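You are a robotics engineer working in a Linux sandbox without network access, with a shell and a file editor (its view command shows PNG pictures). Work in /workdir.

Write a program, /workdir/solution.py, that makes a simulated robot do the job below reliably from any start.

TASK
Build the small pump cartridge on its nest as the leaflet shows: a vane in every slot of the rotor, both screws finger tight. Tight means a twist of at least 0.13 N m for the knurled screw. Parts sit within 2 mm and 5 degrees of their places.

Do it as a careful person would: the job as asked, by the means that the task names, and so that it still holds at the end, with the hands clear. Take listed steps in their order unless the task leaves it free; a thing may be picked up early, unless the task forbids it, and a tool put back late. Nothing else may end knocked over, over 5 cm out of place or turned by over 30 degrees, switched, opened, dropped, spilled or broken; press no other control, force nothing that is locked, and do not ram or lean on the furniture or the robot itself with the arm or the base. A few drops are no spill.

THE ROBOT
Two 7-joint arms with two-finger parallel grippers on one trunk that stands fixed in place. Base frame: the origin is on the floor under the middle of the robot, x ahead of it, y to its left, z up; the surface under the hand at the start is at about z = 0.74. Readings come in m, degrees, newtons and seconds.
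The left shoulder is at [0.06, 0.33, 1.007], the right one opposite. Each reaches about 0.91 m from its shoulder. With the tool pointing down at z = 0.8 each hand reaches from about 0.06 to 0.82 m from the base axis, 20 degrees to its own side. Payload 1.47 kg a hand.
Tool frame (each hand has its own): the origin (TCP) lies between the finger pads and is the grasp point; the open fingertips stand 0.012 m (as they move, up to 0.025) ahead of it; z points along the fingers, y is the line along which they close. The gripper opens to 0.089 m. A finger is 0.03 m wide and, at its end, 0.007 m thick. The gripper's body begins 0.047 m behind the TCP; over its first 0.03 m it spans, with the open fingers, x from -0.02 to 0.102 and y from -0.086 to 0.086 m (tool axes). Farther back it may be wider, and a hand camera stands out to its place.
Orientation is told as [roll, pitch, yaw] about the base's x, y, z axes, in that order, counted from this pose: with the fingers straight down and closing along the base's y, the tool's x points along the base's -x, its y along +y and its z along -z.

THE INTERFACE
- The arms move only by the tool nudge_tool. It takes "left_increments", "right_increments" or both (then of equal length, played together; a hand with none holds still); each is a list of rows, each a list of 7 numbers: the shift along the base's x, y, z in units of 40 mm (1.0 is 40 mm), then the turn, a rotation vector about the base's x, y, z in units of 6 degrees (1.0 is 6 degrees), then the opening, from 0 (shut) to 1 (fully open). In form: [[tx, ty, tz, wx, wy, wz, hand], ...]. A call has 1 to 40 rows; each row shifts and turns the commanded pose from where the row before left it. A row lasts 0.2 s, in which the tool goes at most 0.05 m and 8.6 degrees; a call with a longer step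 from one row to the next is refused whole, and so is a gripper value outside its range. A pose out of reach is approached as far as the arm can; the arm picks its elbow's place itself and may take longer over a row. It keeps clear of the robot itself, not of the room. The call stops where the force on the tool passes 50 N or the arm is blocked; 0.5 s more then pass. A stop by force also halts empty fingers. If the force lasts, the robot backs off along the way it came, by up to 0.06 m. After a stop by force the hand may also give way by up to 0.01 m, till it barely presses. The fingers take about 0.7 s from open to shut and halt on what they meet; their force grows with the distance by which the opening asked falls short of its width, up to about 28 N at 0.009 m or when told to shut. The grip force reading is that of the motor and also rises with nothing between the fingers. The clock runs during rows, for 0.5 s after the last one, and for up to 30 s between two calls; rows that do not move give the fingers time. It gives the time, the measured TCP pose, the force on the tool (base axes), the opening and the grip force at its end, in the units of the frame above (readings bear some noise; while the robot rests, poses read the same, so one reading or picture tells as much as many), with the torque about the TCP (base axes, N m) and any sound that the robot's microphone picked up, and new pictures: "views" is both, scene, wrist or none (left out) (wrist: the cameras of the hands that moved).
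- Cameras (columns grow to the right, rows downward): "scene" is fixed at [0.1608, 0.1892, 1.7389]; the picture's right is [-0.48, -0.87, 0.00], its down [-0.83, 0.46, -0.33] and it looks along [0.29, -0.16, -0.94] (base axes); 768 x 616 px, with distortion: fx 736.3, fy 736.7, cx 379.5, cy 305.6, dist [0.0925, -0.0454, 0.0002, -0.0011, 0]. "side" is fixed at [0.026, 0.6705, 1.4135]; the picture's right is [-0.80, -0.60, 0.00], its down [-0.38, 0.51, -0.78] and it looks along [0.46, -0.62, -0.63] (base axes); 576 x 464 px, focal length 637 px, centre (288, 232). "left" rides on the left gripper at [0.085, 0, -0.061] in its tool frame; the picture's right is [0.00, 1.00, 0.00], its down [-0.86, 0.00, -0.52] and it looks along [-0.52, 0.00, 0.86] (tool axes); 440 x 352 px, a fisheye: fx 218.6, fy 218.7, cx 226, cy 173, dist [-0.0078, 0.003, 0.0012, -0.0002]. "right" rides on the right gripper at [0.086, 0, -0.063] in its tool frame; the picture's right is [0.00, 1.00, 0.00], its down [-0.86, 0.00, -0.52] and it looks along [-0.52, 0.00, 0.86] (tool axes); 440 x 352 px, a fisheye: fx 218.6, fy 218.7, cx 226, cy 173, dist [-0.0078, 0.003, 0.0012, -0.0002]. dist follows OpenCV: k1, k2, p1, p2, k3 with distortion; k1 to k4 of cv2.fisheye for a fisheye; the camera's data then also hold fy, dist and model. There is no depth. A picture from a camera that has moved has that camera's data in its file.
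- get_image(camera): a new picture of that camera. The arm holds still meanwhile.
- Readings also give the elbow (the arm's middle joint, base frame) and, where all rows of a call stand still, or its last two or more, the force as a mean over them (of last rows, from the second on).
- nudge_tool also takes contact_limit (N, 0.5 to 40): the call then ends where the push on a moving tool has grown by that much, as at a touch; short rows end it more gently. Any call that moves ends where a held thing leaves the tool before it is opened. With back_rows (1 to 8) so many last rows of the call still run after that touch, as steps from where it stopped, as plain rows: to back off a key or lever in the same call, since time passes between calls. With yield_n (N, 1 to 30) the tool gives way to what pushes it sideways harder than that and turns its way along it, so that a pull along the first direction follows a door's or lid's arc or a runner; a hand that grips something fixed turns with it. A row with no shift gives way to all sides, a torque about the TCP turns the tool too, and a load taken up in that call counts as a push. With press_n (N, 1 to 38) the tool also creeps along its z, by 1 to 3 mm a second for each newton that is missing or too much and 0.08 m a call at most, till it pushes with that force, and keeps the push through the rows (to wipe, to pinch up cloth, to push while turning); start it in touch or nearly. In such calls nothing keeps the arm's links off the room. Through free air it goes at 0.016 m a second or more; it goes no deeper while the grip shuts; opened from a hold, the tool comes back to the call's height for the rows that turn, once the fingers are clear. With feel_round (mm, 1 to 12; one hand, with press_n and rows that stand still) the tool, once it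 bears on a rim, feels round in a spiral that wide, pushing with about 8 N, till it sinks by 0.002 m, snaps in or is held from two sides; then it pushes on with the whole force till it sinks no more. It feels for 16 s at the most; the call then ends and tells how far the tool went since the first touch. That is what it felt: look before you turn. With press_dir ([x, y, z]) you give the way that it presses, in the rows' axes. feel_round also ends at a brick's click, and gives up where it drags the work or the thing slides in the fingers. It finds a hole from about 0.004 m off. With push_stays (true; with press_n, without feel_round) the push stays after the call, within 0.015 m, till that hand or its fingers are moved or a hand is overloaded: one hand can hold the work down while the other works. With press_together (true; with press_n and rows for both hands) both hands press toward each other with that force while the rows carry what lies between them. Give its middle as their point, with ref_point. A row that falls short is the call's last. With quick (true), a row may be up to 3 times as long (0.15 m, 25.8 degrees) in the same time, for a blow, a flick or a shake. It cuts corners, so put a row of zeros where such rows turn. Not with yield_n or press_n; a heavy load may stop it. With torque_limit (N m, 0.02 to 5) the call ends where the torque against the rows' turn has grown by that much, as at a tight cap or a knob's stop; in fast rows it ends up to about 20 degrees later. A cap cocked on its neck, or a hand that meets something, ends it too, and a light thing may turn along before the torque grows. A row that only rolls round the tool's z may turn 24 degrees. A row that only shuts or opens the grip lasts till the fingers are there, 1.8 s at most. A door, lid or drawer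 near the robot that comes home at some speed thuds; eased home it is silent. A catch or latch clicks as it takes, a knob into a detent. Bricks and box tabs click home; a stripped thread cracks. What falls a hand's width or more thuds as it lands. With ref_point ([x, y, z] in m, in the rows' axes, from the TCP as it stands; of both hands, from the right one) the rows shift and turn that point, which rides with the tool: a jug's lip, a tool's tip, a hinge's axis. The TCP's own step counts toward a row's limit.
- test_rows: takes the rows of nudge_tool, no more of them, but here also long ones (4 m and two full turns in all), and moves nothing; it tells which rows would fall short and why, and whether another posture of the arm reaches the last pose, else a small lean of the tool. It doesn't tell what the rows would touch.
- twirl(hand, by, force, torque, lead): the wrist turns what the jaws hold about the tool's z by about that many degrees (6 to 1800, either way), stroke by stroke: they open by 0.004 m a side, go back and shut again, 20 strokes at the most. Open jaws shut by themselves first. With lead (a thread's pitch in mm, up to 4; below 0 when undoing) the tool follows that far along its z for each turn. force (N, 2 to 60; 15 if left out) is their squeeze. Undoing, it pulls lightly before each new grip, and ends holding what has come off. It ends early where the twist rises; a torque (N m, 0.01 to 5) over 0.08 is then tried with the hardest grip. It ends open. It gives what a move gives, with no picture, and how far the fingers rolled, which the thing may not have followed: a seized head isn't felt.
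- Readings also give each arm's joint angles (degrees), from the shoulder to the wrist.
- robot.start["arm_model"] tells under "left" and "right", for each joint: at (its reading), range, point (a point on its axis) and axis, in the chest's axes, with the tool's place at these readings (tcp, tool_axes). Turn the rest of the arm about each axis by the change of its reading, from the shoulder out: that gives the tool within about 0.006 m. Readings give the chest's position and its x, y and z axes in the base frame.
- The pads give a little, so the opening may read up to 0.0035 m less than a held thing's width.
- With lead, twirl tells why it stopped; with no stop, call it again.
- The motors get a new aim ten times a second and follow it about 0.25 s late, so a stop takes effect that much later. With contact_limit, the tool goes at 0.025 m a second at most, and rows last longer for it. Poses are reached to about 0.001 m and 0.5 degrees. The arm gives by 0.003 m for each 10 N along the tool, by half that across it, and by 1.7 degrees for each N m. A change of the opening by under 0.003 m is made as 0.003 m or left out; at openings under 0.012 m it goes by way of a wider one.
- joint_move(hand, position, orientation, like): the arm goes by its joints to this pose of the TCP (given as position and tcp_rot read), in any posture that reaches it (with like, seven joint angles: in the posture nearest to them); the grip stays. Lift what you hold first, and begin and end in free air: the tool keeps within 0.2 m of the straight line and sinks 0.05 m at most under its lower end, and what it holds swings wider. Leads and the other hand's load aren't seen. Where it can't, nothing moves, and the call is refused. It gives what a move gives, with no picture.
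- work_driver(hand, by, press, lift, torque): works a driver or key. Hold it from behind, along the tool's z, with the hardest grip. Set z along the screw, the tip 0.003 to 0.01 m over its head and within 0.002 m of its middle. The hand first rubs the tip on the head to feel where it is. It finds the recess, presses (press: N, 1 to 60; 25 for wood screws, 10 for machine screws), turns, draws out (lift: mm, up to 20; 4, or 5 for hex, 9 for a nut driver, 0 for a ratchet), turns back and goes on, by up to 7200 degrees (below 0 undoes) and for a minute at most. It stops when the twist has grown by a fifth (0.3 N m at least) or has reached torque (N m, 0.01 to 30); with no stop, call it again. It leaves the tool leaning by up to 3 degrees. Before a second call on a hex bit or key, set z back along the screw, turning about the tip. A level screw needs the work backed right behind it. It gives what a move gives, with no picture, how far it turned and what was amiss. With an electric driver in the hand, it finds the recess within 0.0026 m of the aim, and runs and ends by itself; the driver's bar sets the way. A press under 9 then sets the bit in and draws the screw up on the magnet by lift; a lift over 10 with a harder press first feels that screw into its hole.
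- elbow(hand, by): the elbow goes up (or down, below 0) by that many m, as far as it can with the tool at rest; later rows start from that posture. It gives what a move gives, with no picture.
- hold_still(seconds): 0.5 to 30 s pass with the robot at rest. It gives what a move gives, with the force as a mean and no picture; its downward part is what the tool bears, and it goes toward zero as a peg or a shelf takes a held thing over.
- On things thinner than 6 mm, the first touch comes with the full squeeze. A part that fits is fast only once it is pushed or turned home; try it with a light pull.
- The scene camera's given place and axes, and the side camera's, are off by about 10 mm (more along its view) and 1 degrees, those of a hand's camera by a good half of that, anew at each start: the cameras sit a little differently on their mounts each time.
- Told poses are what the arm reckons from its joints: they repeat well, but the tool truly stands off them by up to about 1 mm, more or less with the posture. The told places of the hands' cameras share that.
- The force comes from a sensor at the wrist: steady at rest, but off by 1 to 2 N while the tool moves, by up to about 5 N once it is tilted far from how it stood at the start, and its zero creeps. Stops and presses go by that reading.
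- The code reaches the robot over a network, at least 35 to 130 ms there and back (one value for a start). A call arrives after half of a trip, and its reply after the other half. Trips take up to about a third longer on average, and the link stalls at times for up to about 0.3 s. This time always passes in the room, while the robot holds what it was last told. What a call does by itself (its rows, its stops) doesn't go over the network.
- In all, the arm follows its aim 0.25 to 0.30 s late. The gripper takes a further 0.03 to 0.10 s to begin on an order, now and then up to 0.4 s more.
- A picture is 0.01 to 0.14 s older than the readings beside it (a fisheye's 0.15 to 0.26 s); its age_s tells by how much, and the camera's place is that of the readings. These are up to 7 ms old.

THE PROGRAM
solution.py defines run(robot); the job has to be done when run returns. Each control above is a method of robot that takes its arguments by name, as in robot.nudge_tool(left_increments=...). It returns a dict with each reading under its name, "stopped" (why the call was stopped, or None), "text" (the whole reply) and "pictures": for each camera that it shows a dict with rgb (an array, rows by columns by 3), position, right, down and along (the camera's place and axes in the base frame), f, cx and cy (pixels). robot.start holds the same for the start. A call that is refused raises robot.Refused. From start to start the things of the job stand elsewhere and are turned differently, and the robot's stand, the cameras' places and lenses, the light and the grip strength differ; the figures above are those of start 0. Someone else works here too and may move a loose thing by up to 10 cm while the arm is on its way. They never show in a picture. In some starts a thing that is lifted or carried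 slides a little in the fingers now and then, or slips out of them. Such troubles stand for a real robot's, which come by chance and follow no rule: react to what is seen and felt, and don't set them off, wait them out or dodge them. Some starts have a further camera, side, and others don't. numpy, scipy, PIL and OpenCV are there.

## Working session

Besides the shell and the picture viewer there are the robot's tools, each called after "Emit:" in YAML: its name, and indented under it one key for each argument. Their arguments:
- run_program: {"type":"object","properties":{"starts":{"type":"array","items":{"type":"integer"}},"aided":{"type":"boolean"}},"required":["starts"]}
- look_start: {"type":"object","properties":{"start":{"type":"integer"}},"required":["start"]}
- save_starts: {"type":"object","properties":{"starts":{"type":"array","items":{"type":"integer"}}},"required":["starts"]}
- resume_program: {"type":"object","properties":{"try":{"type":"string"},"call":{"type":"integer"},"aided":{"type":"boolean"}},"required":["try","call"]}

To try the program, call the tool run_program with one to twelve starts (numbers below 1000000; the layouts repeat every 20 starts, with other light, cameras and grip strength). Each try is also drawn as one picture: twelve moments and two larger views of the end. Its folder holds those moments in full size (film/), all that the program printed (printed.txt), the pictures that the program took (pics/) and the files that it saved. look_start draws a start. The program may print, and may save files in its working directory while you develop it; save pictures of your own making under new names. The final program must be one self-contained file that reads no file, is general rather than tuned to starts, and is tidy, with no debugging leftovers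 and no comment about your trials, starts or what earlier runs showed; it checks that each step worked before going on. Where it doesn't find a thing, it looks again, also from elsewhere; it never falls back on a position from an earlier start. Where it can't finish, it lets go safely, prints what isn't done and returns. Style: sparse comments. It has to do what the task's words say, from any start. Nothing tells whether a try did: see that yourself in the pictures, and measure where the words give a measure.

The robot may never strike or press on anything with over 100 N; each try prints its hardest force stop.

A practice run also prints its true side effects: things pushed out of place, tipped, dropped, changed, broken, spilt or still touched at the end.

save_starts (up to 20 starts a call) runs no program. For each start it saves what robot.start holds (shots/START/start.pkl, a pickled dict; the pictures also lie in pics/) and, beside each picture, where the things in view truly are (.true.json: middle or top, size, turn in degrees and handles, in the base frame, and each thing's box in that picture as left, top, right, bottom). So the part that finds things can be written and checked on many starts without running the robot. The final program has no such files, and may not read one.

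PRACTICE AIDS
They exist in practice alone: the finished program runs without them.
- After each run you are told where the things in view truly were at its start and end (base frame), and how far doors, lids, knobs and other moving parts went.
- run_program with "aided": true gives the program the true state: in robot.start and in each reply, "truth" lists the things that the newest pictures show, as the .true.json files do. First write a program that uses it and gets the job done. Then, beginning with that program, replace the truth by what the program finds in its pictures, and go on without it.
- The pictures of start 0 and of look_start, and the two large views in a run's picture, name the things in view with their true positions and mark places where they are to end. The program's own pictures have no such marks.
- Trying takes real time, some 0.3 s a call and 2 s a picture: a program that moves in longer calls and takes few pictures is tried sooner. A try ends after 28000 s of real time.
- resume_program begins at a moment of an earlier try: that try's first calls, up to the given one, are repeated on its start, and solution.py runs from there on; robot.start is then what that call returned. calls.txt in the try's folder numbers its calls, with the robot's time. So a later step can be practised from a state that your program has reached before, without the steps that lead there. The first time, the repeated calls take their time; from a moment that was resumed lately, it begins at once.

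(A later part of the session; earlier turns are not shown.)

Emit:
run_program:
  starts: [1,2,8,13,5,3,4,6,7,12,16,19]
  aided: true

```text
start 1: the program ran to its end; ended at 1264 s after 474 calls; force stops 0; side effects: none; picture: runs/024_start1/film.png
truly, at the start (base frame, m): outlet plate middle [0.603, -0.002, 0.75], turned 171.0 degrees; small cam ring middle [0.373, -0.066, 0.752], turned -1.0 degrees; slotted rotor middle [0.563, 0.124, 0.752], turned -102.0 degrees; small vane middle [0.391, -0.155, 0.757], turned -13.0 degrees; small vane middle [0.384, -0.188, 0.757], turned -13.0 degrees; small vane middle [0.376, -0.221, 0.757], turned -13.0 degrees; small vane middle [0.369, -0.254, 0.757], turned -13.0 degrees; small vane middle [0.361, -0.287, 0.757], turned -13.0 degrees; small vane middle [0.43, -0.163, 0.757], turned -13.0 degrees; small vane middle [0.423, -0.196, 0.757], turned -13.0 degrees; small vane middle [0.415, -0.23, 0.757], turned -13.0 degrees; small vane middle [0.408, -0.263, 0.757], turned -13.0 degrees; small vane middle [0.401, -0.296, 0.757], turned -13.0 degrees; inlet cover middle [0.458, 0.204, 0.753], turned 93.0 degrees; short dowel middle [0.601, -0.104, 0.771], turned -115.0 degrees; short dowel middle [0.584, -0.14, 0.771], turned -115.0 degrees
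truly, at the end (base frame, m): outlet plate middle [0.5, -0.001, 0.77], turned 90.0 degrees; small cam ring middle [0.5, 0.0, 0.792], turned -90.0 degrees; slotted rotor middle [0.698, 0.026, 0.767], turned -176.0 degrees; small vane middle [0.391, -0.155, 0.757], turned -13.0 degrees; small vane middle [0.384, -0.188, 0.757], turned -13.0 degrees; small vane middle [0.376, -0.221, 0.757], turned -13.0 degrees; small vane middle [0.369, -0.254, 0.757], turned -13.0 degrees; small vane middle [0.361, -0.287, 0.757], turned -13.0 degrees; small vane middle [0.43, -0.163, 0.757], turned -13.0 degrees; small vane middle [0.423, -0.196, 0.757], turned -13.0 degrees; small vane middle [0.415, -0.23, 0.757], turned -13.0 degrees; small vane middle [0.408, -0.263, 0.757], turned -13.0 degrees; small vane middle [0.401, -0.296, 0.757], turned -13.0 degrees; inlet cover middle [0.458, 0.204, 0.753], turned 93.0 degrees; short dowel middle [0.536, 0.0, 0.798], turned -84.0 degrees; short dowel middle [0.465, 0.0, 0.798], turned -90.0 degrees
Stopped: no hand can bring the rotor to its place. Not done: fit the rotor, fit the vanes, fit the cover, put in the screws, tighten the screws.
 138    STOP stopped in row 10 (right hand): the held thing left the tool; the commanded pose is now the measu
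 138 TROUBLE the rotor slipped out of the fingers
 154    STOP stopped in row 5 (right hand): the held thing left the tool; the commanded pose is now the measur
 154 TROUBLE the rotor slipped out of the fingers
 169 TROUBLE the rotor is not in the fingers
 472 TROUBLE stopped no hand can bring the rotor to its place
 real 1568 cpu 376

start 2: the program ran to its end; ended at 1317 s after 546 calls; force stops 0; side effects: none; picture: runs/024_start2/film.png
truly, at the start (base frame, m): outlet plate middle [0.694, 0.096, 0.75], turned -153.0 degrees; small cam ring middle [0.484, 0.252, 0.752], turned 72.0 degrees; slotted rotor middle [0.508, 0.069, 0.752], turned 98.0 degrees; small vane middle [0.487, -0.042, 0.757], turned -15.0 degrees; small vane middle [0.478, -0.075, 0.757], turned -15.0 degrees; small vane middle [0.469, -0.108, 0.757], turned -15.0 degrees; small vane middle [0.46, -0.14, 0.757], turned -15.0 degrees; small vane middle [0.451, -0.173, 0.757], turned -15.0 degrees; small vane middle [0.525, -0.052, 0.757], turned -15.0 degrees; small vane middle [0.516, -0.085, 0.757], turned -15.0 degrees; small vane middle [0.508, -0.118, 0.757], turned -15.0 degrees; small vane middle [0.499, -0.151, 0.757], turned -15.0 degrees; small vane middle [0.49, -0.184, 0.757], turned -15.0 degrees; inlet cover middle [0.625, 0.36, 0.753], turned 166.0 degrees; short dowel middle [0.612, -0.065, 0.771], turned -88.0 degrees; short dowel middle [0.613, -0.105, 0.771], turned -88.0 degrees
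truly, at the end (base frame, m): outlet plate middle [0.6, 0.1, 0.77], turned -89.0 degrees; small cam ring middle [0.6, 0.1, 0.792], turned 90.0 degrees; slotted rotor middle [0.6, 0.1, 0.792], turned 90.0 degrees; small vane middle [0.621, 0.093, 0.792], turned -19.0 degrees; small vane middle [0.588, 0.083, 0.792], turned 54.0 degrees; small vane middle [0.621, 0.107, 0.792], turned 18.0 degrees; small vane middle [0.58, 0.093, 0.792], turned 18.0 degrees; small vane middle [0.58, 0.107, 0.792], turned -18.0 degrees; small vane middle [0.613, 0.082, 0.792], turned -54.0 degrees; small vane middle [0.588, 0.117, 0.792], turned -54.0 degrees; small vane middle [0.6, 0.077, 0.792], turned 90.0 degrees; small vane middle [0.6, 0.123, 0.792], turned 90.0 degrees; small vane middle [0.614, 0.118, 0.792], turned 54.0 degrees; inlet cover middle [0.6, 0.1, 0.817], turned 90.0 degrees; short dowel middle [0.564, 0.099, 0.797], turned -89.0 degrees; short dowel middle [0.636, 0.1, 0.797], turned -89.0 degrees
The cartridge is built and both screws are tight.
   3 STOP refused it found no way there; nothing moved
 151 TROUBLE the rotor slipped out (test)
 241 TROUBLE the vane slipped out (test)
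 466 TROUBLE the screw slipped out (test)
 real 1843 cpu 107

start 8: the program ran to its end; ended at 1511 s after 611 calls; force stops 0; side effects: none; picture: runs/024_start8/film.png
truly, at the start (base frame, m): outlet plate middle [0.552, 0.072, 0.75], turned -97.0 degrees; small cam ring middle [0.518, 0.368, 0.752], turned 151.0 degrees; slotted rotor middle [0.586, 0.178, 0.752], turned -12.0 degrees; small vane middle [0.506, -0.062, 0.757], turned -3.0 degrees; small vane middle [0.504, -0.096, 0.757], turned -3.0 degrees; small vane middle [0.502, -0.13, 0.757], turned -3.0 degrees; small vane middle [0.5, -0.164, 0.757], turned -3.0 degrees; small vane middle [0.498, -0.198, 0.757], turned -3.0 degrees; small vane middle [0.546, -0.065, 0.757], turned -3.0 degrees; small vane middle [0.544, -0.099, 0.757], turned -3.0 degrees; small vane middle [0.542, -0.133, 0.757], turned -3.0 degrees; small vane middle [0.54, -0.167, 0.757], turned -3.0 degrees; small vane middle [0.538, -0.2, 0.757], turned -3.0 degrees; inlet cover middle [0.681, 0.404, 0.753], turned 132.0 degrees; short dowel middle [0.661, -0.143, 0.771], turned -61.0 degrees; short dowel middle [0.68, -0.178, 0.771], turned -61.0 degrees
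truly, at the end (base frame, m): outlet plate middle [0.65, 0.049, 0.77], turned -90.0 degrees; small cam ring middle [0.65, 0.05, 0.792], turned 90.0 degrees; slotted rotor middle [0.65, 0.05, 0.792], turned -17.0 degrees; small vane middle [0.662, 0.067, 0.792], turned 54.0 degrees; small vane middle [0.671, 0.043, 0.792], turned -17.0 degrees; small vane middle [0.67, 0.056, 0.792], turned 19.0 degrees; small vane middle [0.629, 0.056, 0.792], turned -15.0 degrees; small vane middle [0.629, 0.042, 0.792], turned 20.0 degrees; small vane middle [0.637, 0.067, 0.792], turned -53.0 degrees; small vane middle [0.65, 0.071, 0.792], turned 91.0 degrees; small vane middle [0.663, 0.032, 0.792], turned -53.0 degrees; small vane middle [0.651, 0.028, 0.792], turned 91.0 degrees; small vane middle [0.638, 0.032, 0.792], turned 55.0 degrees; inlet cover middle [0.65, 0.05, 0.817], turned 90.0 degrees; short dowel middle [0.615, 0.049, 0.798], turned -15.0 degrees; short dowel middle [0.685, 0.05, 0.797], turned 0.0 degrees
The cartridge is built and both screws are tight.
  67 TROUBLE the dowel slipped out (test)
 161 TROUBLE the rotor slipped out (test)
 245 TROUBLE the vane slipped out (test)
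 431 TROUBLE the cover slipped out (test)
 467 TROUBLE the screw slipped out (test)
 522 TROUBLE the screw slipped out (test)
 real 2023 cpu 169

start 13: the program ran to its end; ended at 2152 s after 850 calls; force stops 0; side effects: none; picture: runs/024_start13/film.png
truly, at the start (base frame, m): outlet plate middle [0.445, 0.118, 0.75], turned 126.0 degrees; small cam ring middle [0.416, 0.269, 0.752], turned -20.0 degrees; slotted rotor middle [0.584, 0.05, 0.752], turned -26.0 degrees; small vane middle [0.39, -0.092, 0.757], turned 17.0 degrees; small vane middle [0.4, -0.124, 0.757], turned 17.0 degrees; small vane middle [0.41, -0.157, 0.757], turned 17.0 degrees; small vane middle [0.421, -0.189, 0.757], turned 17.0 degrees; small vane middle [0.431, -0.222, 0.757], turned 17.0 degrees; small vane middle [0.428, -0.08, 0.757], turned 17.0 degrees; small vane middle [0.439, -0.112, 0.757], turned 17.0 degrees; small vane middle [0.449, -0.145, 0.757], turned 17.0 degrees; small vane middle [0.459, -0.177, 0.757], turned 17.0 degrees; small vane middle [0.469, -0.21, 0.757], turned 17.0 degrees; inlet cover middle [0.566, 0.313, 0.753], turned 79.0 degrees; short dowel middle [0.547, -0.155, 0.771], turned -68.0 degrees; short dowel middle [0.562, -0.192, 0.771], turned -68.0 degrees
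truly, at the end (base frame, m): outlet plate middle [0.5, 0.0, 0.77], turned 90.0 degrees; small cam ring middle [0.499, 0.0, 0.792], turned -90.0 degrees; slotted rotor middle [0.501, 0.0, 0.792], turned -17.0 degrees; small vane middle [0.487, -0.019, 0.792], turned 55.0 degrees; small vane middle [0.5, 0.022, 0.792], turned -89.0 degrees; small vane middle [0.501, -0.023, 0.792], turned 91.0 degrees; small vane middle [0.513, -0.017, 0.792], turned -53.0 degrees; small vane middle [0.487, 0.017, 0.792], turned -53.0 degrees; small vane middle [0.481, -0.007, 0.792], turned -161.0 degrees; small vane middle [0.48, 0.006, 0.792], turned -18.0 degrees; small vane middle [0.52, 0.007, 0.792], turned 19.0 degrees; small vane middle [0.512, 0.017, 0.792], turned 55.0 degrees; small vane middle [0.521, -0.006, 0.792], turned -17.0 degrees; inlet cover middle [0.5, 0.0, 0.817], turned 90.0 degrees; short dowel middle [0.464, 0.0, 0.798], turned -33.0 degrees; short dowel middle [0.535, 0.0, 0.797], turned -1.0 degrees
The cartridge is built and both screws are tight.
 125 TROUBLE the ring slipped out (test)
 161 TROUBLE the vane slipped out (test)
 311 TROUBLE the vane slipped out (test)
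 393 TROUBLE the vane slipped out (test)
 494 TROUBLE the vane slipped out (test)
 582 TROUBLE the vane slipped out (test)
 637 TROUBLE the vane slipped out (test)
 real 2716 cpu 277

start 5: the program ran to its end; ended at 1488 s after 568 calls; force stops 0; side effects: none; picture: runs/024_start5/film.png
truly, at the start (base frame, m): outlet plate middle [0.587, 0.167, 0.75], turned -97.0 degrees; small cam ring middle [0.516, 0.385, 0.752], turned -107.0 degrees; slotted rotor middle [0.759, 0.097, 0.752], turned 96.0 degrees; small vane middle [0.561, -0.038, 0.757], turned -18.0 degrees; small vane middle [0.55, -0.07, 0.757], turned -18.0 degrees; small vane middle [0.54, -0.103, 0.757], turned -18.0 degrees; small vane middle [0.53, -0.135, 0.757], turned -18.0 degrees; small vane middle [0.52, -0.168, 0.757], turned -18.0 degrees; small vane middle [0.599, -0.05, 0.757], turned -18.0 degrees; small vane middle [0.589, -0.082, 0.757], turned -18.0 degrees; small vane middle [0.578, -0.115, 0.757], turned -18.0 degrees; small vane middle [0.568, -0.147, 0.757], turned -18.0 degrees; small vane middle [0.558, -0.18, 0.757], turned -18.0 degrees; inlet cover middle [0.688, 0.323, 0.753], turned -50.0 degrees; short dowel middle [0.683, -0.057, 0.771], turned -62.0 degrees; short dowel middle [0.702, -0.093, 0.771], turned -62.0 degrees
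truly, at the end (base frame, m): outlet plate middle [0.65, 0.05, 0.77], turned -90.0 degrees; small cam ring middle [0.65, 0.05, 0.792], turned -90.0 degrees; slotted rotor middle [0.65, 0.05, 0.792], turned 97.0 degrees; small vane middle [0.64, 0.031, 0.792], turned 61.0 degrees; small vane middle [0.672, 0.046, 0.792], turned -11.0 degrees; small vane middle [0.629, 0.054, 0.792], turned -11.0 degrees; small vane middle [0.63, 0.04, 0.792], turned 25.0 degrees; small vane middle [0.671, 0.06, 0.792], turned 25.0 degrees; small vane middle [0.636, 0.066, 0.792], turned -47.0 degrees; small vane middle [0.665, 0.035, 0.792], turned -47.0 degrees; small vane middle [0.653, 0.029, 0.792], turned -83.0 degrees; small vane middle [0.648, 0.072, 0.792], turned 97.0 degrees; small vane middle [0.661, 0.069, 0.792], turned 62.0 degrees; inlet cover middle [0.65, 0.05, 0.817], turned -90.0 degrees; short dowel middle [0.615, 0.05, 0.797], turned 68.0 degrees; short dowel middle [0.686, 0.05, 0.797], turned -4.0 degrees
The cartridge is built and both screws are tight.
  45 TROUBLE the plate slipped out (test)
  82 TROUBLE the dowel slipped out (test)
 243 TROUBLE the vane slipped out (test)
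 474 TROUBLE the screw slipped out (test)
 real 2123 cpu 169

start 3: the program ran to its end; ended at 1803 s after 736 calls; force stops 0; side effects: none; picture: runs/024_start3/film.png
truly, at the start (base frame, m): outlet plate middle [0.453, 0.114, 0.75], turned -148.0 degrees; small cam ring middle [0.672, 0.435, 0.752], turned -93.0 degrees; slotted rotor middle [0.67, -0.104, 0.752], turned 150.0 degrees; small vane middle [0.39, -0.036, 0.757], turned 11.0 degrees; small vane middle [0.397, -0.069, 0.757], turned 11.0 degrees; small vane middle [0.403, -0.103, 0.757], turned 11.0 degrees; small vane middle [0.409, -0.136, 0.757], turned 11.0 degrees; small vane middle [0.416, -0.169, 0.757], turned 11.0 degrees; small vane middle [0.429, -0.028, 0.757], turned 11.0 degrees; small vane middle [0.436, -0.062, 0.757], turned 11.0 degrees; small vane middle [0.442, -0.095, 0.757], turned 11.0 degrees; small vane middle [0.449, -0.129, 0.757], turned 11.0 degrees; small vane middle [0.455, -0.162, 0.757], turned 11.0 degrees; inlet cover middle [0.645, 0.153, 0.753], turned 31.0 degrees; short dowel middle [0.544, -0.096, 0.771], turned -79.0 degrees; short dowel middle [0.551, -0.136, 0.771], turned -79.0 degrees
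truly, at the end (base frame, m): outlet plate middle [0.55, 0.099, 0.77], turned -90.0 degrees; small cam ring middle [0.55, 0.1, 0.792], turned -90.0 degrees; slotted rotor middle [0.551, 0.1, 0.792], turned 163.0 degrees; small vane middle [0.55, 0.121, 0.792], turned 91.0 degrees; small vane middle [0.538, 0.082, 0.792], turned 55.0 degrees; small vane middle [0.551, 0.078, 0.792], turned 91.0 degrees; small vane middle [0.564, 0.082, 0.792], turned -53.0 degrees; small vane middle [0.538, 0.117, 0.792], turned -53.0 degrees; small vane middle [0.531, 0.093, 0.792], turned 19.0 degrees; small vane middle [0.53, 0.106, 0.792], turned -17.0 degrees; small vane middle [0.571, 0.107, 0.792], turned 19.0 degrees; small vane middle [0.572, 0.093, 0.792], turned -17.0 degrees; small vane middle [0.563, 0.117, 0.792], turned 55.0 degrees; inlet cover middle [0.55, 0.099, 0.817], turned 90.0 degrees; short dowel middle [0.515, 0.1, 0.797], turned -67.0 degrees; short dowel middle [0.586, 0.1, 0.797], turned -45.0 degrees
The cartridge is built and both screws are tight.
 102 TROUBLE the dowel slipped out (test)
 148 TROUBLE the dowel does not sit right
 342 TROUBLE the vane slipped out (test)
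 466 TROUBLE the vane slipped out (test)
 541 TROUBLE the vane slipped out (test)
 587 TROUBLE the vane slipped out (test)
 654 TROUBLE the screw slipped out (test)
 real 2411 cpu 213

start 4: the program ran to its end; ended at 1630 s after 575 calls; force stops 0; side effects: none; picture: runs/024_start4/film.png
truly, at the start (base frame, m): outlet plate middle [0.676, 0.41, 0.75], turned -60.0 degrees; small cam ring middle [0.535, 0.366, 0.752], turned 56.0 degrees; slotted rotor middle [0.501, 0.093, 0.752], turned 118.0 degrees; small vane middle [0.576, -0.108, 0.757], turned -27.0 degrees; small vane middle [0.561, -0.138, 0.757], turned -27.0 degrees; small vane middle [0.545, -0.169, 0.757], turned -27.0 degrees; small vane middle [0.53, -0.199, 0.757], turned -27.0 degrees; small vane middle [0.514, -0.229, 0.757], turned -27.0 degrees; small vane middle [0.612, -0.126, 0.757], turned -27.0 degrees; small vane middle [0.596, -0.157, 0.757], turned -27.0 degrees; small vane middle [0.581, -0.187, 0.757], turned -27.0 degrees; small vane middle [0.565, -0.217, 0.757], turned -27.0 degrees; small vane middle [0.55, -0.247, 0.757], turned -27.0 degrees; inlet cover middle [0.523, 0.2, 0.753], turned -85.0 degrees; short dowel middle [0.711, 0.001, 0.771], turned -103.0 degrees; short dowel middle [0.702, -0.038, 0.771], turned -103.0 degrees
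truly, at the end (base frame, m): outlet plate middle [0.6, 0.05, 0.77], turned -90.0 degrees; small cam ring middle [0.535, 0.366, 0.752], turned 56.0 degrees; slotted rotor middle [0.501, 0.093, 0.752], turned 118.0 degrees; small vane middle [0.576, -0.108, 0.757], turned -27.0 degrees; small vane middle [0.561, -0.138, 0.757], turned -27.0 degrees; small vane middle [0.545, -0.169, 0.757], turned -27.0 degrees; small vane middle [0.53, -0.199, 0.757], turned -27.0 degrees; small vane middle [0.514, -0.229, 0.757], turned -27.0 degrees; small vane middle [0.612, -0.126, 0.757], turned -27.0 degrees; small vane middle [0.596, -0.157, 0.757], turned -27.0 degrees; small vane middle [0.581, -0.187, 0.757], turned -27.0 degrees; small vane middle [0.565, -0.217, 0.757], turned -27.0 degrees; small vane middle [0.55, -0.247, 0.757], turned -27.0 degrees; inlet cover middle [0.523, 0.2, 0.753], turned -85.0 degrees; short dowel middle [0.636, 0.05, 0.797], turned 105.0 degrees; short dowel middle [0.675, 0.004, 0.743], turned -10.0 degrees
Stopped: the dowel is nowhere to be seen. Not done: fit the dowels, fit the ring, fit the rotor, fit the vanes, fit the cover, put in the screws, tighten the screws.
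  46 TROUBLE the plate slipped out (test)
 158 TROUBLE the dowel slipped out (test)
 210 TROUBLE the dowel does not sit right
 387 TROUBLE the dowel slipped out (test)
 573 TROUBLE postponed the dowel is nowhere to be seen
 573 TROUBLE stopped the dowel is nowhere to be seen
 real 2016 cpu 505

start 6: the program ran to its end; ended at 1230 s after 501 calls; force stops 0; side effects: none; picture: runs/024_start6/film.png
truly, at the start (base frame, m): outlet plate middle [0.632, 0.242, 0.75], turned -45.0 degrees; small cam ring middle [0.596, 0.382, 0.752], turned 95.0 degrees; slotted rotor middle [0.486, 0.162, 0.752], turned -64.0 degrees; small vane middle [0.434, -0.075, 0.757], turned 1.0 degrees; small vane middle [0.435, -0.109, 0.757], turned 1.0 degrees; small vane middle [0.435, -0.143, 0.757], turned 1.0 degrees; small vane middle [0.436, -0.177, 0.757], turned 1.0 degrees; small vane middle [0.437, -0.211, 0.757], turned 1.0 degrees; small vane middle [0.474, -0.074, 0.757], turned 1.0 degrees; small vane middle [0.475, -0.108, 0.757], turned 1.0 degrees; small vane middle [0.475, -0.142, 0.757], turned 1.0 degrees; small vane middle [0.476, -0.176, 0.757], turned 1.0 degrees; small vane middle [0.477, -0.21, 0.757], turned 1.0 degrees; inlet cover middle [0.643, 0.043, 0.753], turned -135.0 degrees; short dowel middle [0.65, -0.129, 0.771], turned -75.0 degrees; short dowel middle [0.661, -0.168, 0.771], turned -75.0 degrees
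truly, at the end (base frame, m): outlet plate middle [0.55, 0.05, 0.77], turned -91.0 degrees; small cam ring middle [0.55, 0.05, 0.792], turned 89.0 degrees; slotted rotor middle [0.55, 0.05, 0.792], turned -54.0 degrees; small vane middle [0.538, 0.033, 0.792], turned 54.0 degrees; small vane middle [0.55, 0.029, 0.792], turned 90.0 degrees; small vane middle [0.55, 0.072, 0.792], turned 90.0 degrees; small vane middle [0.563, 0.033, 0.792], turned -54.0 degrees; small vane middle [0.538, 0.068, 0.792], turned -54.0 degrees; small vane middle [0.529, 0.057, 0.792], turned -18.0 degrees; small vane middle [0.529, 0.044, 0.792], turned 18.0 degrees; small vane middle [0.571, 0.057, 0.792], turned 18.0 degrees; small vane middle [0.571, 0.044, 0.792], turned -18.0 degrees; small vane middle [0.564, 0.07, 0.792], turned 54.0 degrees; inlet cover middle [0.55, 0.05, 0.817], turned -91.0 degrees; short dowel middle [0.515, 0.051, 0.797], turned -30.0 degrees; short dowel middle [0.585, 0.05, 0.797], turned -89.0 degrees
The cartridge is built and both screws are tight.
 111 TROUBLE the dowel does not sit right
 205 TROUBLE the vane slipped out (test)
 277 TROUBLE the vane slipped out (test)
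 real 1530 cpu 101

start 7: the program ran to its end; ended at 1281 s after 513 calls; force stops 0; side effects: none; picture: runs/024_start7/film.png
truly, at the start (base frame, m): outlet plate middle [0.604, 0.1, 0.75], turned -120.0 degrees; small cam ring middle [0.445, 0.275, 0.752], turned -139.0 degrees; slotted rotor middle [0.407, -0.061, 0.752], turned 58.0 degrees; small vane middle [0.447, -0.151, 0.757], turned -15.0 degrees; small vane middle [0.438, -0.184, 0.757], turned -15.0 degrees; small vane middle [0.429, -0.217, 0.757], turned -15.0 degrees; small vane middle [0.42, -0.25, 0.757], turned -15.0 degrees; small vane middle [0.412, -0.283, 0.757], turned -15.0 degrees; small vane middle [0.485, -0.162, 0.757], turned -15.0 degrees; small vane middle [0.477, -0.195, 0.757], turned -15.0 degrees; small vane middle [0.468, -0.227, 0.757], turned -15.0 degrees; small vane middle [0.459, -0.26, 0.757], turned -15.0 degrees; small vane middle [0.45, -0.293, 0.757], turned -15.0 degrees; inlet cover middle [0.602, 0.35, 0.753], turned -61.0 degrees; short dowel middle [0.573, -0.206, 0.771], turned -100.0 degrees; short dowel middle [0.566, -0.245, 0.771], turned -100.0 degrees
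truly, at the end (base frame, m): outlet plate middle [0.55, -0.001, 0.77], turned -91.0 degrees; small cam ring middle [0.55, -0.001, 0.792], turned -91.0 degrees; slotted rotor middle [0.55, 0.0, 0.792], turned 53.0 degrees; small vane middle [0.537, -0.017, 0.792], turned 53.0 degrees; small vane middle [0.57, -0.007, 0.792], turned -18.0 degrees; small vane middle [0.57, 0.006, 0.792], turned 17.0 degrees; small vane middle [0.53, 0.007, 0.792], turned -20.0 degrees; small vane middle [0.53, -0.006, 0.792], turned 16.0 degrees; small vane middle [0.563, -0.018, 0.792], turned -54.0 degrees; small vane middle [0.538, 0.017, 0.792], turned -56.0 degrees; small vane middle [0.551, 0.021, 0.792], turned 88.0 degrees; small vane middle [0.563, 0.017, 0.792], turned 53.0 degrees; small vane middle [0.55, -0.021, 0.792], turned 90.0 degrees; inlet cover middle [0.55, -0.001, 0.817], turned -91.0 degrees; short dowel middle [0.515, 0.0, 0.797], turned -84.0 degrees; short dowel middle [0.586, -0.001, 0.797], turned -92.0 degrees
The cartridge is built and both screws are tight.
 102 TROUBLE the dowel slipped out (test)
 121 TROUBLE the ring slipped out (test)
 156 TROUBLE the vane slipped out (test)
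 273 TROUBLE the vane slipped out (test)
 449 TROUBLE the screw slipped out (test)
 real 1669 cpu 143

start 12: the program ran to its end; ended at 1408 s after 567 calls; force stops 0; side effects: none; picture: runs/024_start12/film.png
truly, at the start (base frame, m): outlet plate middle [0.39, 0.141, 0.75], turned -109.0 degrees; small cam ring middle [0.421, 0.378, 0.752], turned -28.0 degrees; slotted rotor middle [0.546, 0.039, 0.752], turned 130.0 degrees; small vane middle [0.324, -0.172, 0.757], turned 26.0 degrees; small vane middle [0.339, -0.202, 0.757], turned 26.0 degrees; small vane middle [0.354, -0.233, 0.757], turned 26.0 degrees; small vane middle [0.369, -0.263, 0.757], turned 26.0 degrees; small vane middle [0.383, -0.294, 0.757], turned 26.0 degrees; small vane middle [0.36, -0.154, 0.757], turned 26.0 degrees; small vane middle [0.375, -0.185, 0.757], turned 26.0 degrees; small vane middle [0.39, -0.215, 0.757], turned 26.0 degrees; small vane middle [0.405, -0.246, 0.757], turned 26.0 degrees; small vane middle [0.419, -0.276, 0.757], turned 26.0 degrees; inlet cover middle [0.555, 0.302, 0.753], turned -52.0 degrees; short dowel middle [0.515, -0.148, 0.771], turned -87.0 degrees; short dowel middle [0.516, -0.188, 0.771], turned -87.0 degrees
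truly, at the end (base frame, m): outlet plate middle [0.45, -0.001, 0.77], turned -91.0 degrees; small cam ring middle [0.45, 0.0, 0.792], turned -91.0 degrees; slotted rotor middle [0.45, 0.0, 0.792], turned 126.0 degrees; small vane middle [0.437, -0.017, 0.792], turned 53.0 degrees; small vane middle [0.45, -0.022, 0.792], turned 89.0 degrees; small vane middle [0.463, -0.018, 0.792], turned 125.0 degrees; small vane middle [0.45, 0.022, 0.792], turned 89.0 degrees; small vane middle [0.438, 0.017, 0.792], turned 125.0 degrees; small vane middle [0.47, 0.006, 0.792], turned 17.0 degrees; small vane middle [0.429, 0.007, 0.792], turned -19.0 degrees; small vane middle [0.471, -0.007, 0.792], turned -18.0 degrees; small vane middle [0.43, -0.006, 0.792], turned 17.0 degrees; small vane middle [0.463, 0.017, 0.792], turned 55.0 degrees; inlet cover middle [0.45, -0.001, 0.817], turned -91.0 degrees; short dowel middle [0.415, 0.0, 0.797], turned -126.0 degrees; short dowel middle [0.486, -0.001, 0.798], turned -90.0 degrees
The cartridge is built and both screws are tight.
 221 TROUBLE the vane slipped out (test)
 319 TROUBLE the vane slipped out (test)
 460 TROUBLE the screw slipped out (test)
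 real 1783 cpu 114

start 16: the program ran to its end; ended at 5418 s after 1418 calls; force stops 0; side effects: none; picture: runs/024_start16/film.png
truly, at the start (base frame, m): outlet plate middle [0.436, 0.164, 0.75], turned 51.0 degrees; small cam ring middle [0.45, 0.049, 0.752], turned 2.0 degrees; slotted rotor middle [0.424, 0.274, 0.752], turned -84.0 degrees; small vane middle [0.484, -0.054, 0.757], turned -4.0 degrees; small vane middle [0.482, -0.088, 0.757], turned -4.0 degrees; small vane middle [0.48, -0.122, 0.757], turned -4.0 degrees; small vane middle [0.477, -0.156, 0.757], turned -4.0 degrees; small vane middle [0.475, -0.19, 0.757], turned -4.0 degrees; small vane middle [0.524, -0.057, 0.757], turned -4.0 degrees; small vane middle [0.522, -0.091, 0.757], turned -4.0 degrees; small vane middle [0.519, -0.125, 0.757], turned -4.0 degrees; small vane middle [0.517, -0.159, 0.757], turned -4.0 degrees; small vane middle [0.515, -0.193, 0.757], turned -4.0 degrees; inlet cover middle [0.587, 0.246, 0.753], turned -90.0 degrees; short dowel middle [0.653, -0.105, 0.771], turned -82.0 degrees; short dowel middle [0.659, -0.144, 0.771], turned -82.0 degrees
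truly, at the end (base frame, m): outlet plate middle [0.462, 0.116, 0.757], turned 66.0 degrees; small cam ring middle [0.45, 0.049, 0.752], turned 2.0 degrees; slotted rotor middle [0.424, 0.274, 0.752], turned -84.0 degrees; small vane middle [0.484, -0.054, 0.757], turned -4.0 degrees; small vane middle [0.482, -0.088, 0.757], turned -4.0 degrees; small vane middle [0.48, -0.122, 0.757], turned -4.0 degrees; small vane middle [0.477, -0.156, 0.757], turned -4.0 degrees; small vane middle [0.475, -0.19, 0.757], turned -4.0 degrees; small vane middle [0.524, -0.057, 0.757], turned -4.0 degrees; small vane middle [0.522, -0.091, 0.757], turned -4.0 degrees; small vane middle [0.519, -0.125, 0.757], turned -4.0 degrees; small vane middle [0.517, -0.159, 0.757], turned -4.0 degrees; small vane middle [0.515, -0.193, 0.757], turned -4.0 degrees; inlet cover middle [0.587, 0.246, 0.753], turned -90.0 degrees; short dowel middle [0.653, -0.105, 0.771], turned -82.0 degrees; short dowel middle [0.659, -0.144, 0.771], turned -82.0 degrees
Stopped: no hand can bring the plate to its place. Not done: fit the port plate, fit the dowels, fit the ring, fit the rotor, fit the vanes, fit the cover, put in the screws, tighten the screws.
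  45 TROUBLE the plate slipped out (test)
 104 TROUBLE the plate is not in the fingers
 187 TROUBLE the plate is not in the fingers
 256 TROUBLE the plate is not in the fingers
 491 TROUBLE the plate is not in the fingers
 560 TROUBLE the plate is not in the fingers
 751 TROUBLE the plate is not in the fingers
 818 TROUBLE the plate is not in the fingers
 900 TROUBLE the plate is not in the fingers
 983 TROUBLE the plate is not in the fingers
1096 TROUBLE the plate is not in the fingers
1149 TROUBLE the plate is not in the fingers
1416 TROUBLE stopped no hand can bring the plate to its place
 real 6542 cpu 2781

start 19: the program ran to its end; ended at 2128 s after 976 calls; force stops 0; side effects: none; picture: runs/024_start19/film.png
truly, at the start (base frame, m): outlet plate middle [0.36, 0.062, 0.75], turned 85.0 degrees; small cam ring middle [0.381, 0.211, 0.752], turned 34.0 degrees; slotted rotor middle [0.553, 0.187, 0.752], turned 29.0 degrees; small vane middle [0.453, -0.111, 0.757], turned 0.0 degrees; small vane middle [0.453, -0.145, 0.757], turned 0.0 degrees; small vane middle [0.453, -0.179, 0.757], turned 0.0 degrees; small vane middle [0.454, -0.213, 0.757], turned 0.0 degrees; small vane middle [0.454, -0.247, 0.757], turned 0.0 degrees; small vane middle [0.493, -0.111, 0.757], turned 0.0 degrees; small vane middle [0.493, -0.145, 0.757], turned 0.0 degrees; small vane middle [0.493, -0.179, 0.757], turned 0.0 degrees; small vane middle [0.494, -0.213, 0.757], turned 0.0 degrees; small vane middle [0.494, -0.247, 0.757], turned 0.0 degrees; inlet cover middle [0.584, 0.304, 0.753], turned -94.0 degrees; short dowel middle [0.595, 0.001, 0.771], turned -108.0 degrees; short dowel middle [0.583, -0.037, 0.771], turned -108.0 degrees
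truly, at the end (base frame, m): outlet plate middle [0.5, 0.05, 0.77], turned 88.0 degrees; small cam ring middle [0.5, 0.05, 0.792], turned 89.0 degrees; slotted rotor middle [0.5, 0.05, 0.792], turned 17.0 degrees; small vane middle [0.513, 0.068, 0.792], turned 52.0 degrees; small vane middle [0.5, 0.072, 0.792], turned -92.0 degrees; small vane middle [0.499, 0.029, 0.792], turned 88.0 degrees; small vane middle [0.512, 0.032, 0.792], turned -55.0 degrees; small vane middle [0.487, 0.068, 0.792], turned -55.0 degrees; small vane middle [0.52, 0.056, 0.792], turned 17.0 degrees; small vane middle [0.479, 0.044, 0.792], turned 18.0 degrees; small vane middle [0.48, 0.057, 0.792], turned -19.0 degrees; small vane middle [0.521, 0.043, 0.792], turned -19.0 degrees; small vane middle [0.487, 0.033, 0.792], turned 54.0 degrees; inlet cover middle [0.5, 0.051, 0.817], turned -91.0 degrees; short dowel middle [0.536, 0.05, 0.798], turned -93.0 degrees; short dowel middle [0.465, 0.051, 0.798], turned -88.0 degrees
Stopped: the screw could not be fitted. Not done: put in the screws, tighten the screws.
 218 TROUBLE the vane slipped out (test)
 396 TROUBLE the vane slipped out (test)
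 513 TROUBLE the screw slipped out (test)
 564 TROUBLE the screw slipped out (test)
 627 STOP refused it found no way there; nothing moved
 630 STOP short [198.    11.01] [-44.1 -43.  105.9 108.9  -6.   62.   93. ]
 630 STOP refused it found no way there; nothing moved
 633 STOP short [198.    11.01] [-44.1 -43.  105.9 108.9  -6.   62.   93. ]
 633 STOP refused it found no way there; nothing moved
 634 TROUBLE the right hand did not get where it was sent
 971 TROUBLE postponed the screw could not be fitted
 971 TROUBLE stopped the screw could not be fitted
 real 2396 cpu 402
```

```bash
cd /workdir; sed -n '/ 1[12][0-9] # advance rotor/,$p' runs/024_start1/log.txt | cut -c1-220 | head -90
```

```text
(no output)
```

```bash
cd /workdir; for r in 6 3 4; do echo == $r; grep -B16 -A6 "does not sit" runs/024_start$r/log.txt | cut -c1-200; done
```

```text
== 6
  85 measure plate 0.77 [-0.17 -0.04 -0.05] [-0.29 -0.09 -0.96]
  85 truth [('dowel', [0.515, 0.05, 0.797], -31.0, 0)]
  85 # advance dowel t None
  85 plan dowel ('right', 5.6, 'w', 6, 'lean', 0, 0, 'room', 14.5, 11.9, 'wind', 270, 307, 'plate', [585.0, 49.0])
  87 measure pin tray 1.0 [-0.15 -0.2   0.1 ] 
  87 measure dowel 0.7 [ 0.2 -0.2 -0. ] 
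  90 grip 5.9 [ 0.3 -0.2  0.2] [-0.39  0.3  -0.03  0.2  -0.   -0.17]
  93 measure plate 0.67 [-0.62 -0.32  0.83] [-0.91 -0.4  -0.13]
  95    push [-0.12  0.08  4.  ] [ 0.3 -0.1  0.6] [0.04 0.01 0.01]
  96    push [-0.26 -0.41  4.  ] [0.  0.  0.7] [0.03 0.   0.01]
  97    push [ 0.04 -0.21  4.  ] [0.3 0.1 0.6] [0.01 0.02 0.  ]
  97 gauge 0.002109974454810981
 105 over [-0.09  0.01 11.7  -0.19] [-0.2 -0.5  0. ]
 107 down 0 [ 0.21 -0.39  3.2  -0.19] [ 0.   0.  -0.4]
 108 seated [ 0.3   0.11 -0.5  -0.19] [-1.3 -1.2  3.4]
 111 measure dowel 0.34 [-0.47  0.5   0.  ] [ -0.52 -36.2  179.87]
 111 TROUBLE the dowel does not sit right
 111 # hunt dowel t None
 119 locate rotor [0.38, 0.12, 0.09] [0.76, 0.25, 0.21, 0.76] [ 1.89 -0.27  2.66]
 119 locate cover [0.81, 0.16, 0.11] [0.87, 0.22, 0.17, 0.87] [-0.25 -0.94  1.37]
 119 look_for [585.71  49.09] [(0.46, [586.0, 49.0, 57.0], 0, True), (0.45, [467.0, -50.0, 12.0], 85, False), (0.45, [467.0, -51.0, 12.0], 86, False)]
 129 locate cover [0.82, 0.16, 0.15] [0.85, 0.21, 0.21, 0.84] [-0.02 -0.12  0.06]
 129 look_for [585.79  49.32] [(0.5, [586.0, 49.0, 57.0], 0, True), (0.3, [586.0, 49.0, 68.0], 0, False), (0.28, [586.0, 49.0, 66.0], 1, False)]
== 3
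 124    push [0.01 0.48 3.91] [0.2 0.4 0.9] [-0.09 -0.05  0.  ]
 124 gauge -0.049236945636152996
 126 over [ 0.32 -0.3  11.16 -0.19] [-0.2  0.6 -0.5]
 128 down 0 [ 0.76  1.49  8.76 -0.09] [-1.3  0.5  6. ]
 131 measure plate 0.6 [-0.01  0.17 -0.57] [-1.43 -0.2  -0.18]
 133    push [0.24 0.41 3.66] [ 0.2 -0.4  0.8] [-0.03 -0.03  0.01]
 134    push [0.01 0.55 3.66] [ 0.3 -0.1  0.9] [-0.08  0.02  0.04]
 135    push [0.18 0.47 3.76] [0.5 0.  0.9] [-0.08  0.01  0.03]
 135 gauge -0.1993480730631063
 140 over [-0.14  0.07 12.26  0.06] [-0.3  0.5 -0.6]
 142 down 1 [0.69 1.76 8.28 0.12] [-0.7  0.7  5.4]
 143 felt [-0.14  2.45  3.66 -0.3 ] [-0.6  0.7  6.9]
 144    push [0.4  1.8  4.96] [ 0.   0.2 -6.4] [-0.1   0.01  0.02]
 145    push [0.7  2.38 4.76] [-0.3  0.9 -6.1] [0.01 0.02 0.03]
 145 seated [ 0.88  5.34  3.16 -0.7 ] [-0.9  1.6  0.8]
 148 measure dowel 0.09 [-0.01 -0.   -0.  ] [ -1.55 -35.49 -90.18]
 148 TROUBLE the dowel does not sit right
 148 # hunt dowel t None
 156 locate cover [0.74, 0.19, 0.13] [0.79, 0.2, 0.14, 0.79] [-0.33  0.46 -0.42]
 156 look_for [585.08  98.38] [(np.float64(0.42), [626.0, 112.0, 1.0], 89, False), (np.float64(0.41), [626.0, 112.0, 1.0], 90, False), (np.float64(0.38), [625.0, 110.0, 3.0], 90, False)]
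 158 swing right [-56. -25.  -1. 136.  -0.  70. -57.] 0.6
 159 swing left [   4.   32.   23.   82.  -12.   69. -143.] 1.1
 169 locate cover [0.8, 0.18, 0.13] [0.76, 0.22, 0.16, 0.76] [ 0.78 -0.51  0.21]
== 4
 178    push [-0.   -0.4   7.13] [ 0.  -0.2  0.4] [ 0.17 -0.1  -0.03]
 179    push [-0.3  -0.37  7.03] [ 0.1 -0.2  0.3] [ 0.17 -0.09 -0.03]
 180    push [ 0.19 -0.45  6.93] [0.2 0.1 0.4] [ 0.13 -0.07 -0.01]
 180 gauge 2.8872735042923523
 186 over [-0.32 -0.37 10.6   0.2 ] [-0.4 -1.  -0.2]
 188 down 0 [ 1.67 -0.06  8.46  0.16] [-1.2 -2.7  6.8]
 191 measure plate 0.6 [-0.5   0.2  -0.03] [-0.7   0.18  0.17]
 193    push [-0.1   0.1   3.24] [0.3 0.1 0.5] [ 0.18 -0.08 -0.02]
 194    push [ 0.06 -0.01  3.24] [0.4 0.1 0.9] [ 0.16 -0.06  0.  ]
 195    push [-0.39 -0.02  3.14] [0.4 0.2 0.7] [ 0.17 -0.06 -0.01]
 195 gauge -0.8617382088403929
 203 over [-0.49 -0.48 11.9  -0.29] [-0.5 -0.9 -0.3]
 205 down 1 [ 2.05  0.23  8.5  -0.43] [-1.9 -3.2  7.7]
 206 felt [ -3.94   0.79 -22.77  -0.06] [-1.4 -1.1  1. ]
 207 seated [-3.83  1.18 -3.7  -0.1 ] [-0.4 -0.8 -0.5]
 210 measure dowel 0.07 [ 0.33 -0.03 -0.  ] [ -0.84  35.15 -89.83]
 210 TROUBLE the dowel does not sit right
 210 # hunt dowel t None
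 218 locate rotor [0.89, 0.15, 0.15] [0.88, 0.17, 0.19, 0.88] [-0.11  0.18  0.06]
 218 locate cover [0.16, 0.07, 0.06] [0.8, 0.16, 0.17, 0.81] [ 0.17  0.14 -0.02]
 218 locate pin tray [0.43] [0.18, 0.98] [-0.1  -0.18 -0.03]
 218 look_for [564.97  48.93] [(np.float64(0.48), [536.0, 35.0, 3.0], 90, False), (np.float64(0.47), [535.0, 35.0, 3.0], 90, False), (np.float64(0.46), [535.0, 35.0, 3.0], 90, False)]
 228 look_for [535.87  35.22] [(np.float64(0.42), [535.0, 35.0, 4.0], 88, False), (np.float64(0.42), [535.0, 35.0, 4.0], 90, False), (np.float64(0.4), [535.0, 35.0, 3.0], 85, False)]
```

```bash
cd /workdir; awk '$1>=125' runs/024_start1/log.txt | cut -c1-230 | head -80
```

```text
 125 down 0 [0.17 0.03 2.25 0.07] [ 0.2  0.  -4.8]
 126    push [-0.18 -0.35  2.55] [0.  0.1 0.2] [-0.03 -0.01  0.01]
 127    push [ 0.02 -0.07  2.45] [-0.3 -0.3  2.5] [-0.1   0.03  0.01]
 127 seated [ 0.06 -0.06  0.45 -0.  ] [-0.1 -0.3 -2.3]
 130 measure ring 0.69 [ 0.64 -0.32 -0.26] [ -0.64   0.32 179.74]
 130 truth [('plate', [0.5, -0.001, 0.77], 90.0, 0), ('ring', [0.5, 0.0, 0.792], -90.0, 0)]
 130 # advance rotor t None
 130 plan rotor ('right', 6.7, 'w', 53, 'lean', 0, 0, 'room', 20.0, 6.0, 'wind', 162, 181, 'nest', [499.0, 1.0])
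 132 locate rotor [0.67, 0.14, 0.13] [0.81, 0.19, 0.15] [ 0.92  5.12 -0.68]
 135 grip 53.2 [-0.2  0.1  0.5] [-0.11  0.4   0.15  0.   -0.1   0.18]
 137 held rotor 0.69 [0.   0.09 0.22 0.01 0.38 0.09] y 0.09
 138    STOP stopped in row 10 (right hand): the held thing left the tool; the commanded pose is now the measured one
 138 TROUBLE the rotor slipped out of the fingers
 139 # hunt rotor t 281.9
 147 locate pin tray [0.36] [0.62, 0.98] [ 0.62 -0.02  0.16]
 147 look_for [499.01   0.69] [(0.68, [515.0, 31.0, 76.0], 0, False), (0.62, [515.0, 31.0, 76.0], 0, False), (0.52, [548.0, -120.0, 26.0], 62, False)]
 147 found [([0.515, 0.031, 0.816], -121.0, 0)]
 147 # advance rotor t None
 147 plan rotor ('right', 3.8, 'w', 53, 'lean', 0, 0, 'room', 16.7, 20.0, 'wind', 285, 286, None, [533.0, -446.0])
 150 spot 0.59 -0.4 [ 0.13 -0.44  0.  ]
 153 grip 53.2 [0.2 0.3 0.1] [ 1.67 -0.66 -1.54 -0.   -0.1  -0.15]
 154    STOP stopped in row 5 (right hand): the held thing left the tool; the commanded pose is now the measured one
 154 TROUBLE the rotor slipped out of the fingers
 155 # hunt rotor t 336.4
 163 locate pin tray [0.63] [0.39, 0.96] [-0.28  0.18 -0.01]
 163 look_for [515.4   31.08] [(np.float64(0.64), [431.0, -101.0, 26.0], 46, False), (np.float64(0.46), [559.0, -98.0, 26.0], 64, False), (np.float64(0.43), [554.0, -98.0, 35.0], 64, False)]
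 163 found []
 163 # advance rotor t None
 163 plan rotor ('right', 3.9, 'w', 53, 'lean', 46, 0, 'room', 14.5, 20.0, 'wind', 128, 131, None, [404.0, -446.0])
 165 spot 0.0 -0.1 [-0.13  0.02 -0.  ]
 168 grip 0.0 [-0.1  0.1  0.5] [-0.3   0.51 -0.14 -0.05  0.12 -0.14]
 169 TROUBLE the rotor is not in the fingers
 169 # hunt rotor t 379.8
 177 locate vane tray [0.49] [0.7, 0.71] [ 2.88  3.04 -0.47]
 177 locate pin tray [0.14] [0.12, 0.96] [ 0.23 -0.11 -0.36]
 177 look_for [ 430.89 -101.17] [(np.float64(0.6), [539.0, -138.0, 25.0], 56, False), (np.float64(0.57), [549.0, -111.0, 29.0], 56, False), (np.float64(0.56), [534.0, -140.0, 32.0], 56, False)]
 187 swing right [ -12.   15.   37.  108.  -10.   60. -143.] 0.6
 189 locate pin tray [0.87] [0.91, 0.9] [-0.07  0.23  0.07]
 189 look_for [ 539.17 -138.19] [(np.float64(0.29), [542.0, -133.0, 28.0], 60, False), (np.float64(0.29), [529.0, -160.0, 28.0], 60, False), (np.float64(0.28), [553.0, -110.0, 27.0], 60, False)]
 199 locate pin tray [0.91] [0.9, 0.9] [ 0.   -0.13 -0.  ]
 199 look_for [ 548.61 -110.8 ] [(np.float64(0.29), [551.0, -116.0, 25.0], 60, False), (np.float64(0.29), [540.0, -138.0, 26.0], 60, False), (np.float64(0.28), [550.0, -113.0, 29.0], 60, False)]
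 209 locate pin tray [0.88] [0.91, 0.91] [ 0.06 -0.06  0.05]
 209 look_for [ 526.57 -159.05] [(np.float64(0.3), [527.0, -162.0, 34.0], 69, False), (np.float64(0.3), [529.0, -161.0, 31.0], 69, False), (np.float64(0.28), [524.0, -173.0, 30.0], 69, False)]
 217 locate vane tray [0.54] [0.93, 0.93] [0.16 5.88 0.08]
 217 look_for [378.52 -98.65] [(np.float64(0.37), [507.0, -146.0, 23.0], 40, False), (np.float64(0.37), [495.0, -161.0, 30.0], 46, False), (np.float64(0.37), [503.0, -132.0, 29.0], 47, False)]
 219 swing right [ 60.   8. -39. 116.   6.  58. 146.] 0.5
 229 locate pin tray [0.87] [0.9, 0.91] [ 0.1  -0.05 -0.02]
 229 look_for [ 506.56 -146.2 ] [(np.float64(0.31), [543.0, -135.0, 25.0], 61, False), (np.float64(0.31), [530.0, -159.0, 31.0], 70, False), (np.float64(0.31), [535.0, -151.0, 25.0], 61, False)]
 239 locate vane tray [0.6] [0.55, 0.91] [-0.45  0.14 -0.1 ]
 239 locate pin tray [0.84] [0.9, 0.9] [0.03 0.09 0.05]
 239 look_for [ 494.78 -160.88] [(np.float64(0.3), [523.0, -174.0, 31.0], 68, False), (np.float64(0.3), [530.0, -163.0, 25.0], 60, False), (np.float64(0.27), [516.0, -192.0, 27.0], 68, False)]
 247 locate vane tray [0.4] [0.91, 0.91] [ 0.25 -0.04 -0.06]
 247 locate pin tray [0.86] [0.92, 0.92] [-0.07 -0.25 -0.03]
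 247 look_for [489.72 -98.65] [(np.float64(0.43), [365.0, -228.0, 31.0], 35, False), (np.float64(0.41), [549.0, -117.0, 28.0], 62, False), (np.float64(0.39), [370.0, -225.0, 45.0], 73, False)]
 257 locate vane tray [0.97] [0.96, 0.96] [0.03 0.28 0.06]
 257 look_for [ 364.64 -228.07] [(np.float64(0.15), [333.0, -252.0, 23.0], 46, False), (np.float64(0.14), [333.0, -194.0, 24.0], 45, False), (np.float64(0.12), [338.0, -197.0, 28.0], 58, False)]
 263 swing right [ 25.  14.   0. 105.  -0.  61.   0.] 0.2
 269 locate pin tray [0.9] [0.9, 0.9] [-0.13  0.29 -0.04]
 269 look_for [552.74 -94.6 ] [(np.float64(0.29), [556.0, -105.0, 25.0], 59, False), (np.float64(0.26), [557.0, -99.0, 28.0], 59, False), (np.float64(0.26), [554.0, -93.0, 43.0], 66, False)]
 279 swing right [ -8. -22.  28. 143.  12.  58. 141.] 0.1
 281 locate vane tray [0.98] [0.96, 0.96] [ 0.13 -0.22  0.04]
 281 look_for [ 384.41 -207.68] [(np.float64(0.18), [355.0, -233.0, 44.0], 48, False), (np.float64(0.09), [381.0, -180.0, 25.0], 52, False), (np.float64(0.07), [378.0, -199.0, 26.0], 51, False)]
 289 locate pin tray [0.85] [0.54, 0.83] [0.05 0.04 0.05]
 289 look_for [600.92 -98.65] [(np.float64(0.34), [700.0, -36.0, 31.0], 54, False), (np.float64(0.21), [696.0, 19.0, 29.0], 45, False), (np.float64(0.16), [512.0, 7.0, 34.0], 40, False)]
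 299 look_for [700.05 -35.89] [(np.float64(0.4), [699.0, -33.0, 26.0], 47, False), (np.float64(0.33), [696.0, -13.0, 24.0], 41, False)]
 307 locate vane tray [0.93] [0.96, 0.96] [-0.3   0.46 -0.01]
 307 look_for [ 378.52 -276.38] [(np.float64(0.35), [340.0, -281.0, 34.0], 53, False), (np.float64(0.33), [348.0, -282.0, 45.0], 58, False), (np.float64(0.31), [337.0, -287.0, 28.0], 58, False)]
 317 locate vane tray [0.93] [0.94, 0.94] [ 0.01 -0.17 -0.03]
 317 look_for [ 340.43 -281.32] [(np.float64(0.22), [345.0, -257.0, 42.0], 59, False), (np.float64(0.2), [340.0, -281.0, 33.0], 59, False), (np.float64(0.15), [341.0, -266.0, 39.0], 55, False)]
 325 locate vane tray [0.75] [0.94, 0.94] [-0.09 -0.34  0.09]
 325 locate pin tray [0.31] [0.45, 0.84] [0.02 0.14 0.02]
 325 look_for [ 489.72 -276.38] [(np.float64(0.43), [357.0, -176.0, 26.0], 39, False), (np.float64(0.34), [366.0, -240.0, 34.0], 37, False), (np.float64(0.33), [377.0, -247.0, 44.0], 39, False)]
 331 swing right [-15. -34.  39. 147.  23.  62. -20.] 0.7
 337 swing right [ -8. -27.  34. 145.  17.  59. 137.] 0.3
 339 locate vane tray [0.95] [0.97, 0.97] [ 0.44 -0.01 -0.08]
 339 look_for [ 357.   -175.57] [(np.float64(0.25), [347.0, -159.0, 32.0], 63, False), (np.float64(0.17), [333.0, -180.0, 26.0], 51, False), (np.float64(0.16), [343.0, -176.0, 28.0], 57, False)]
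 349 locate vane tray [0.97] [0.98, 0.98] [-0.3   0.38 -0.02]
 349 look_for [ 376.54 -247.23] [(np.float64(0.17), [348.0, -255.0, 37.0], 48, False), (np.float64(0.16), [353.0, -249.0, 44.0], 48, False), (np.float64(0.16), [347.0, -274.0, 37.0], 48, False)]
 359 locate vane tray [0.86] [0.94, 0.94] [-0.21 -0.17 -0.  ]
 359 look_for [ 463.58 -190.83] [(np.float64(0.12), [462.0, -210.0, 29.0], 57, False), (np.float64(0.11), [469.0, -179.0, 28.0], 55, False), (np.float64(0.11), [461.0, -217.0, 28.0], 56, False)]
```

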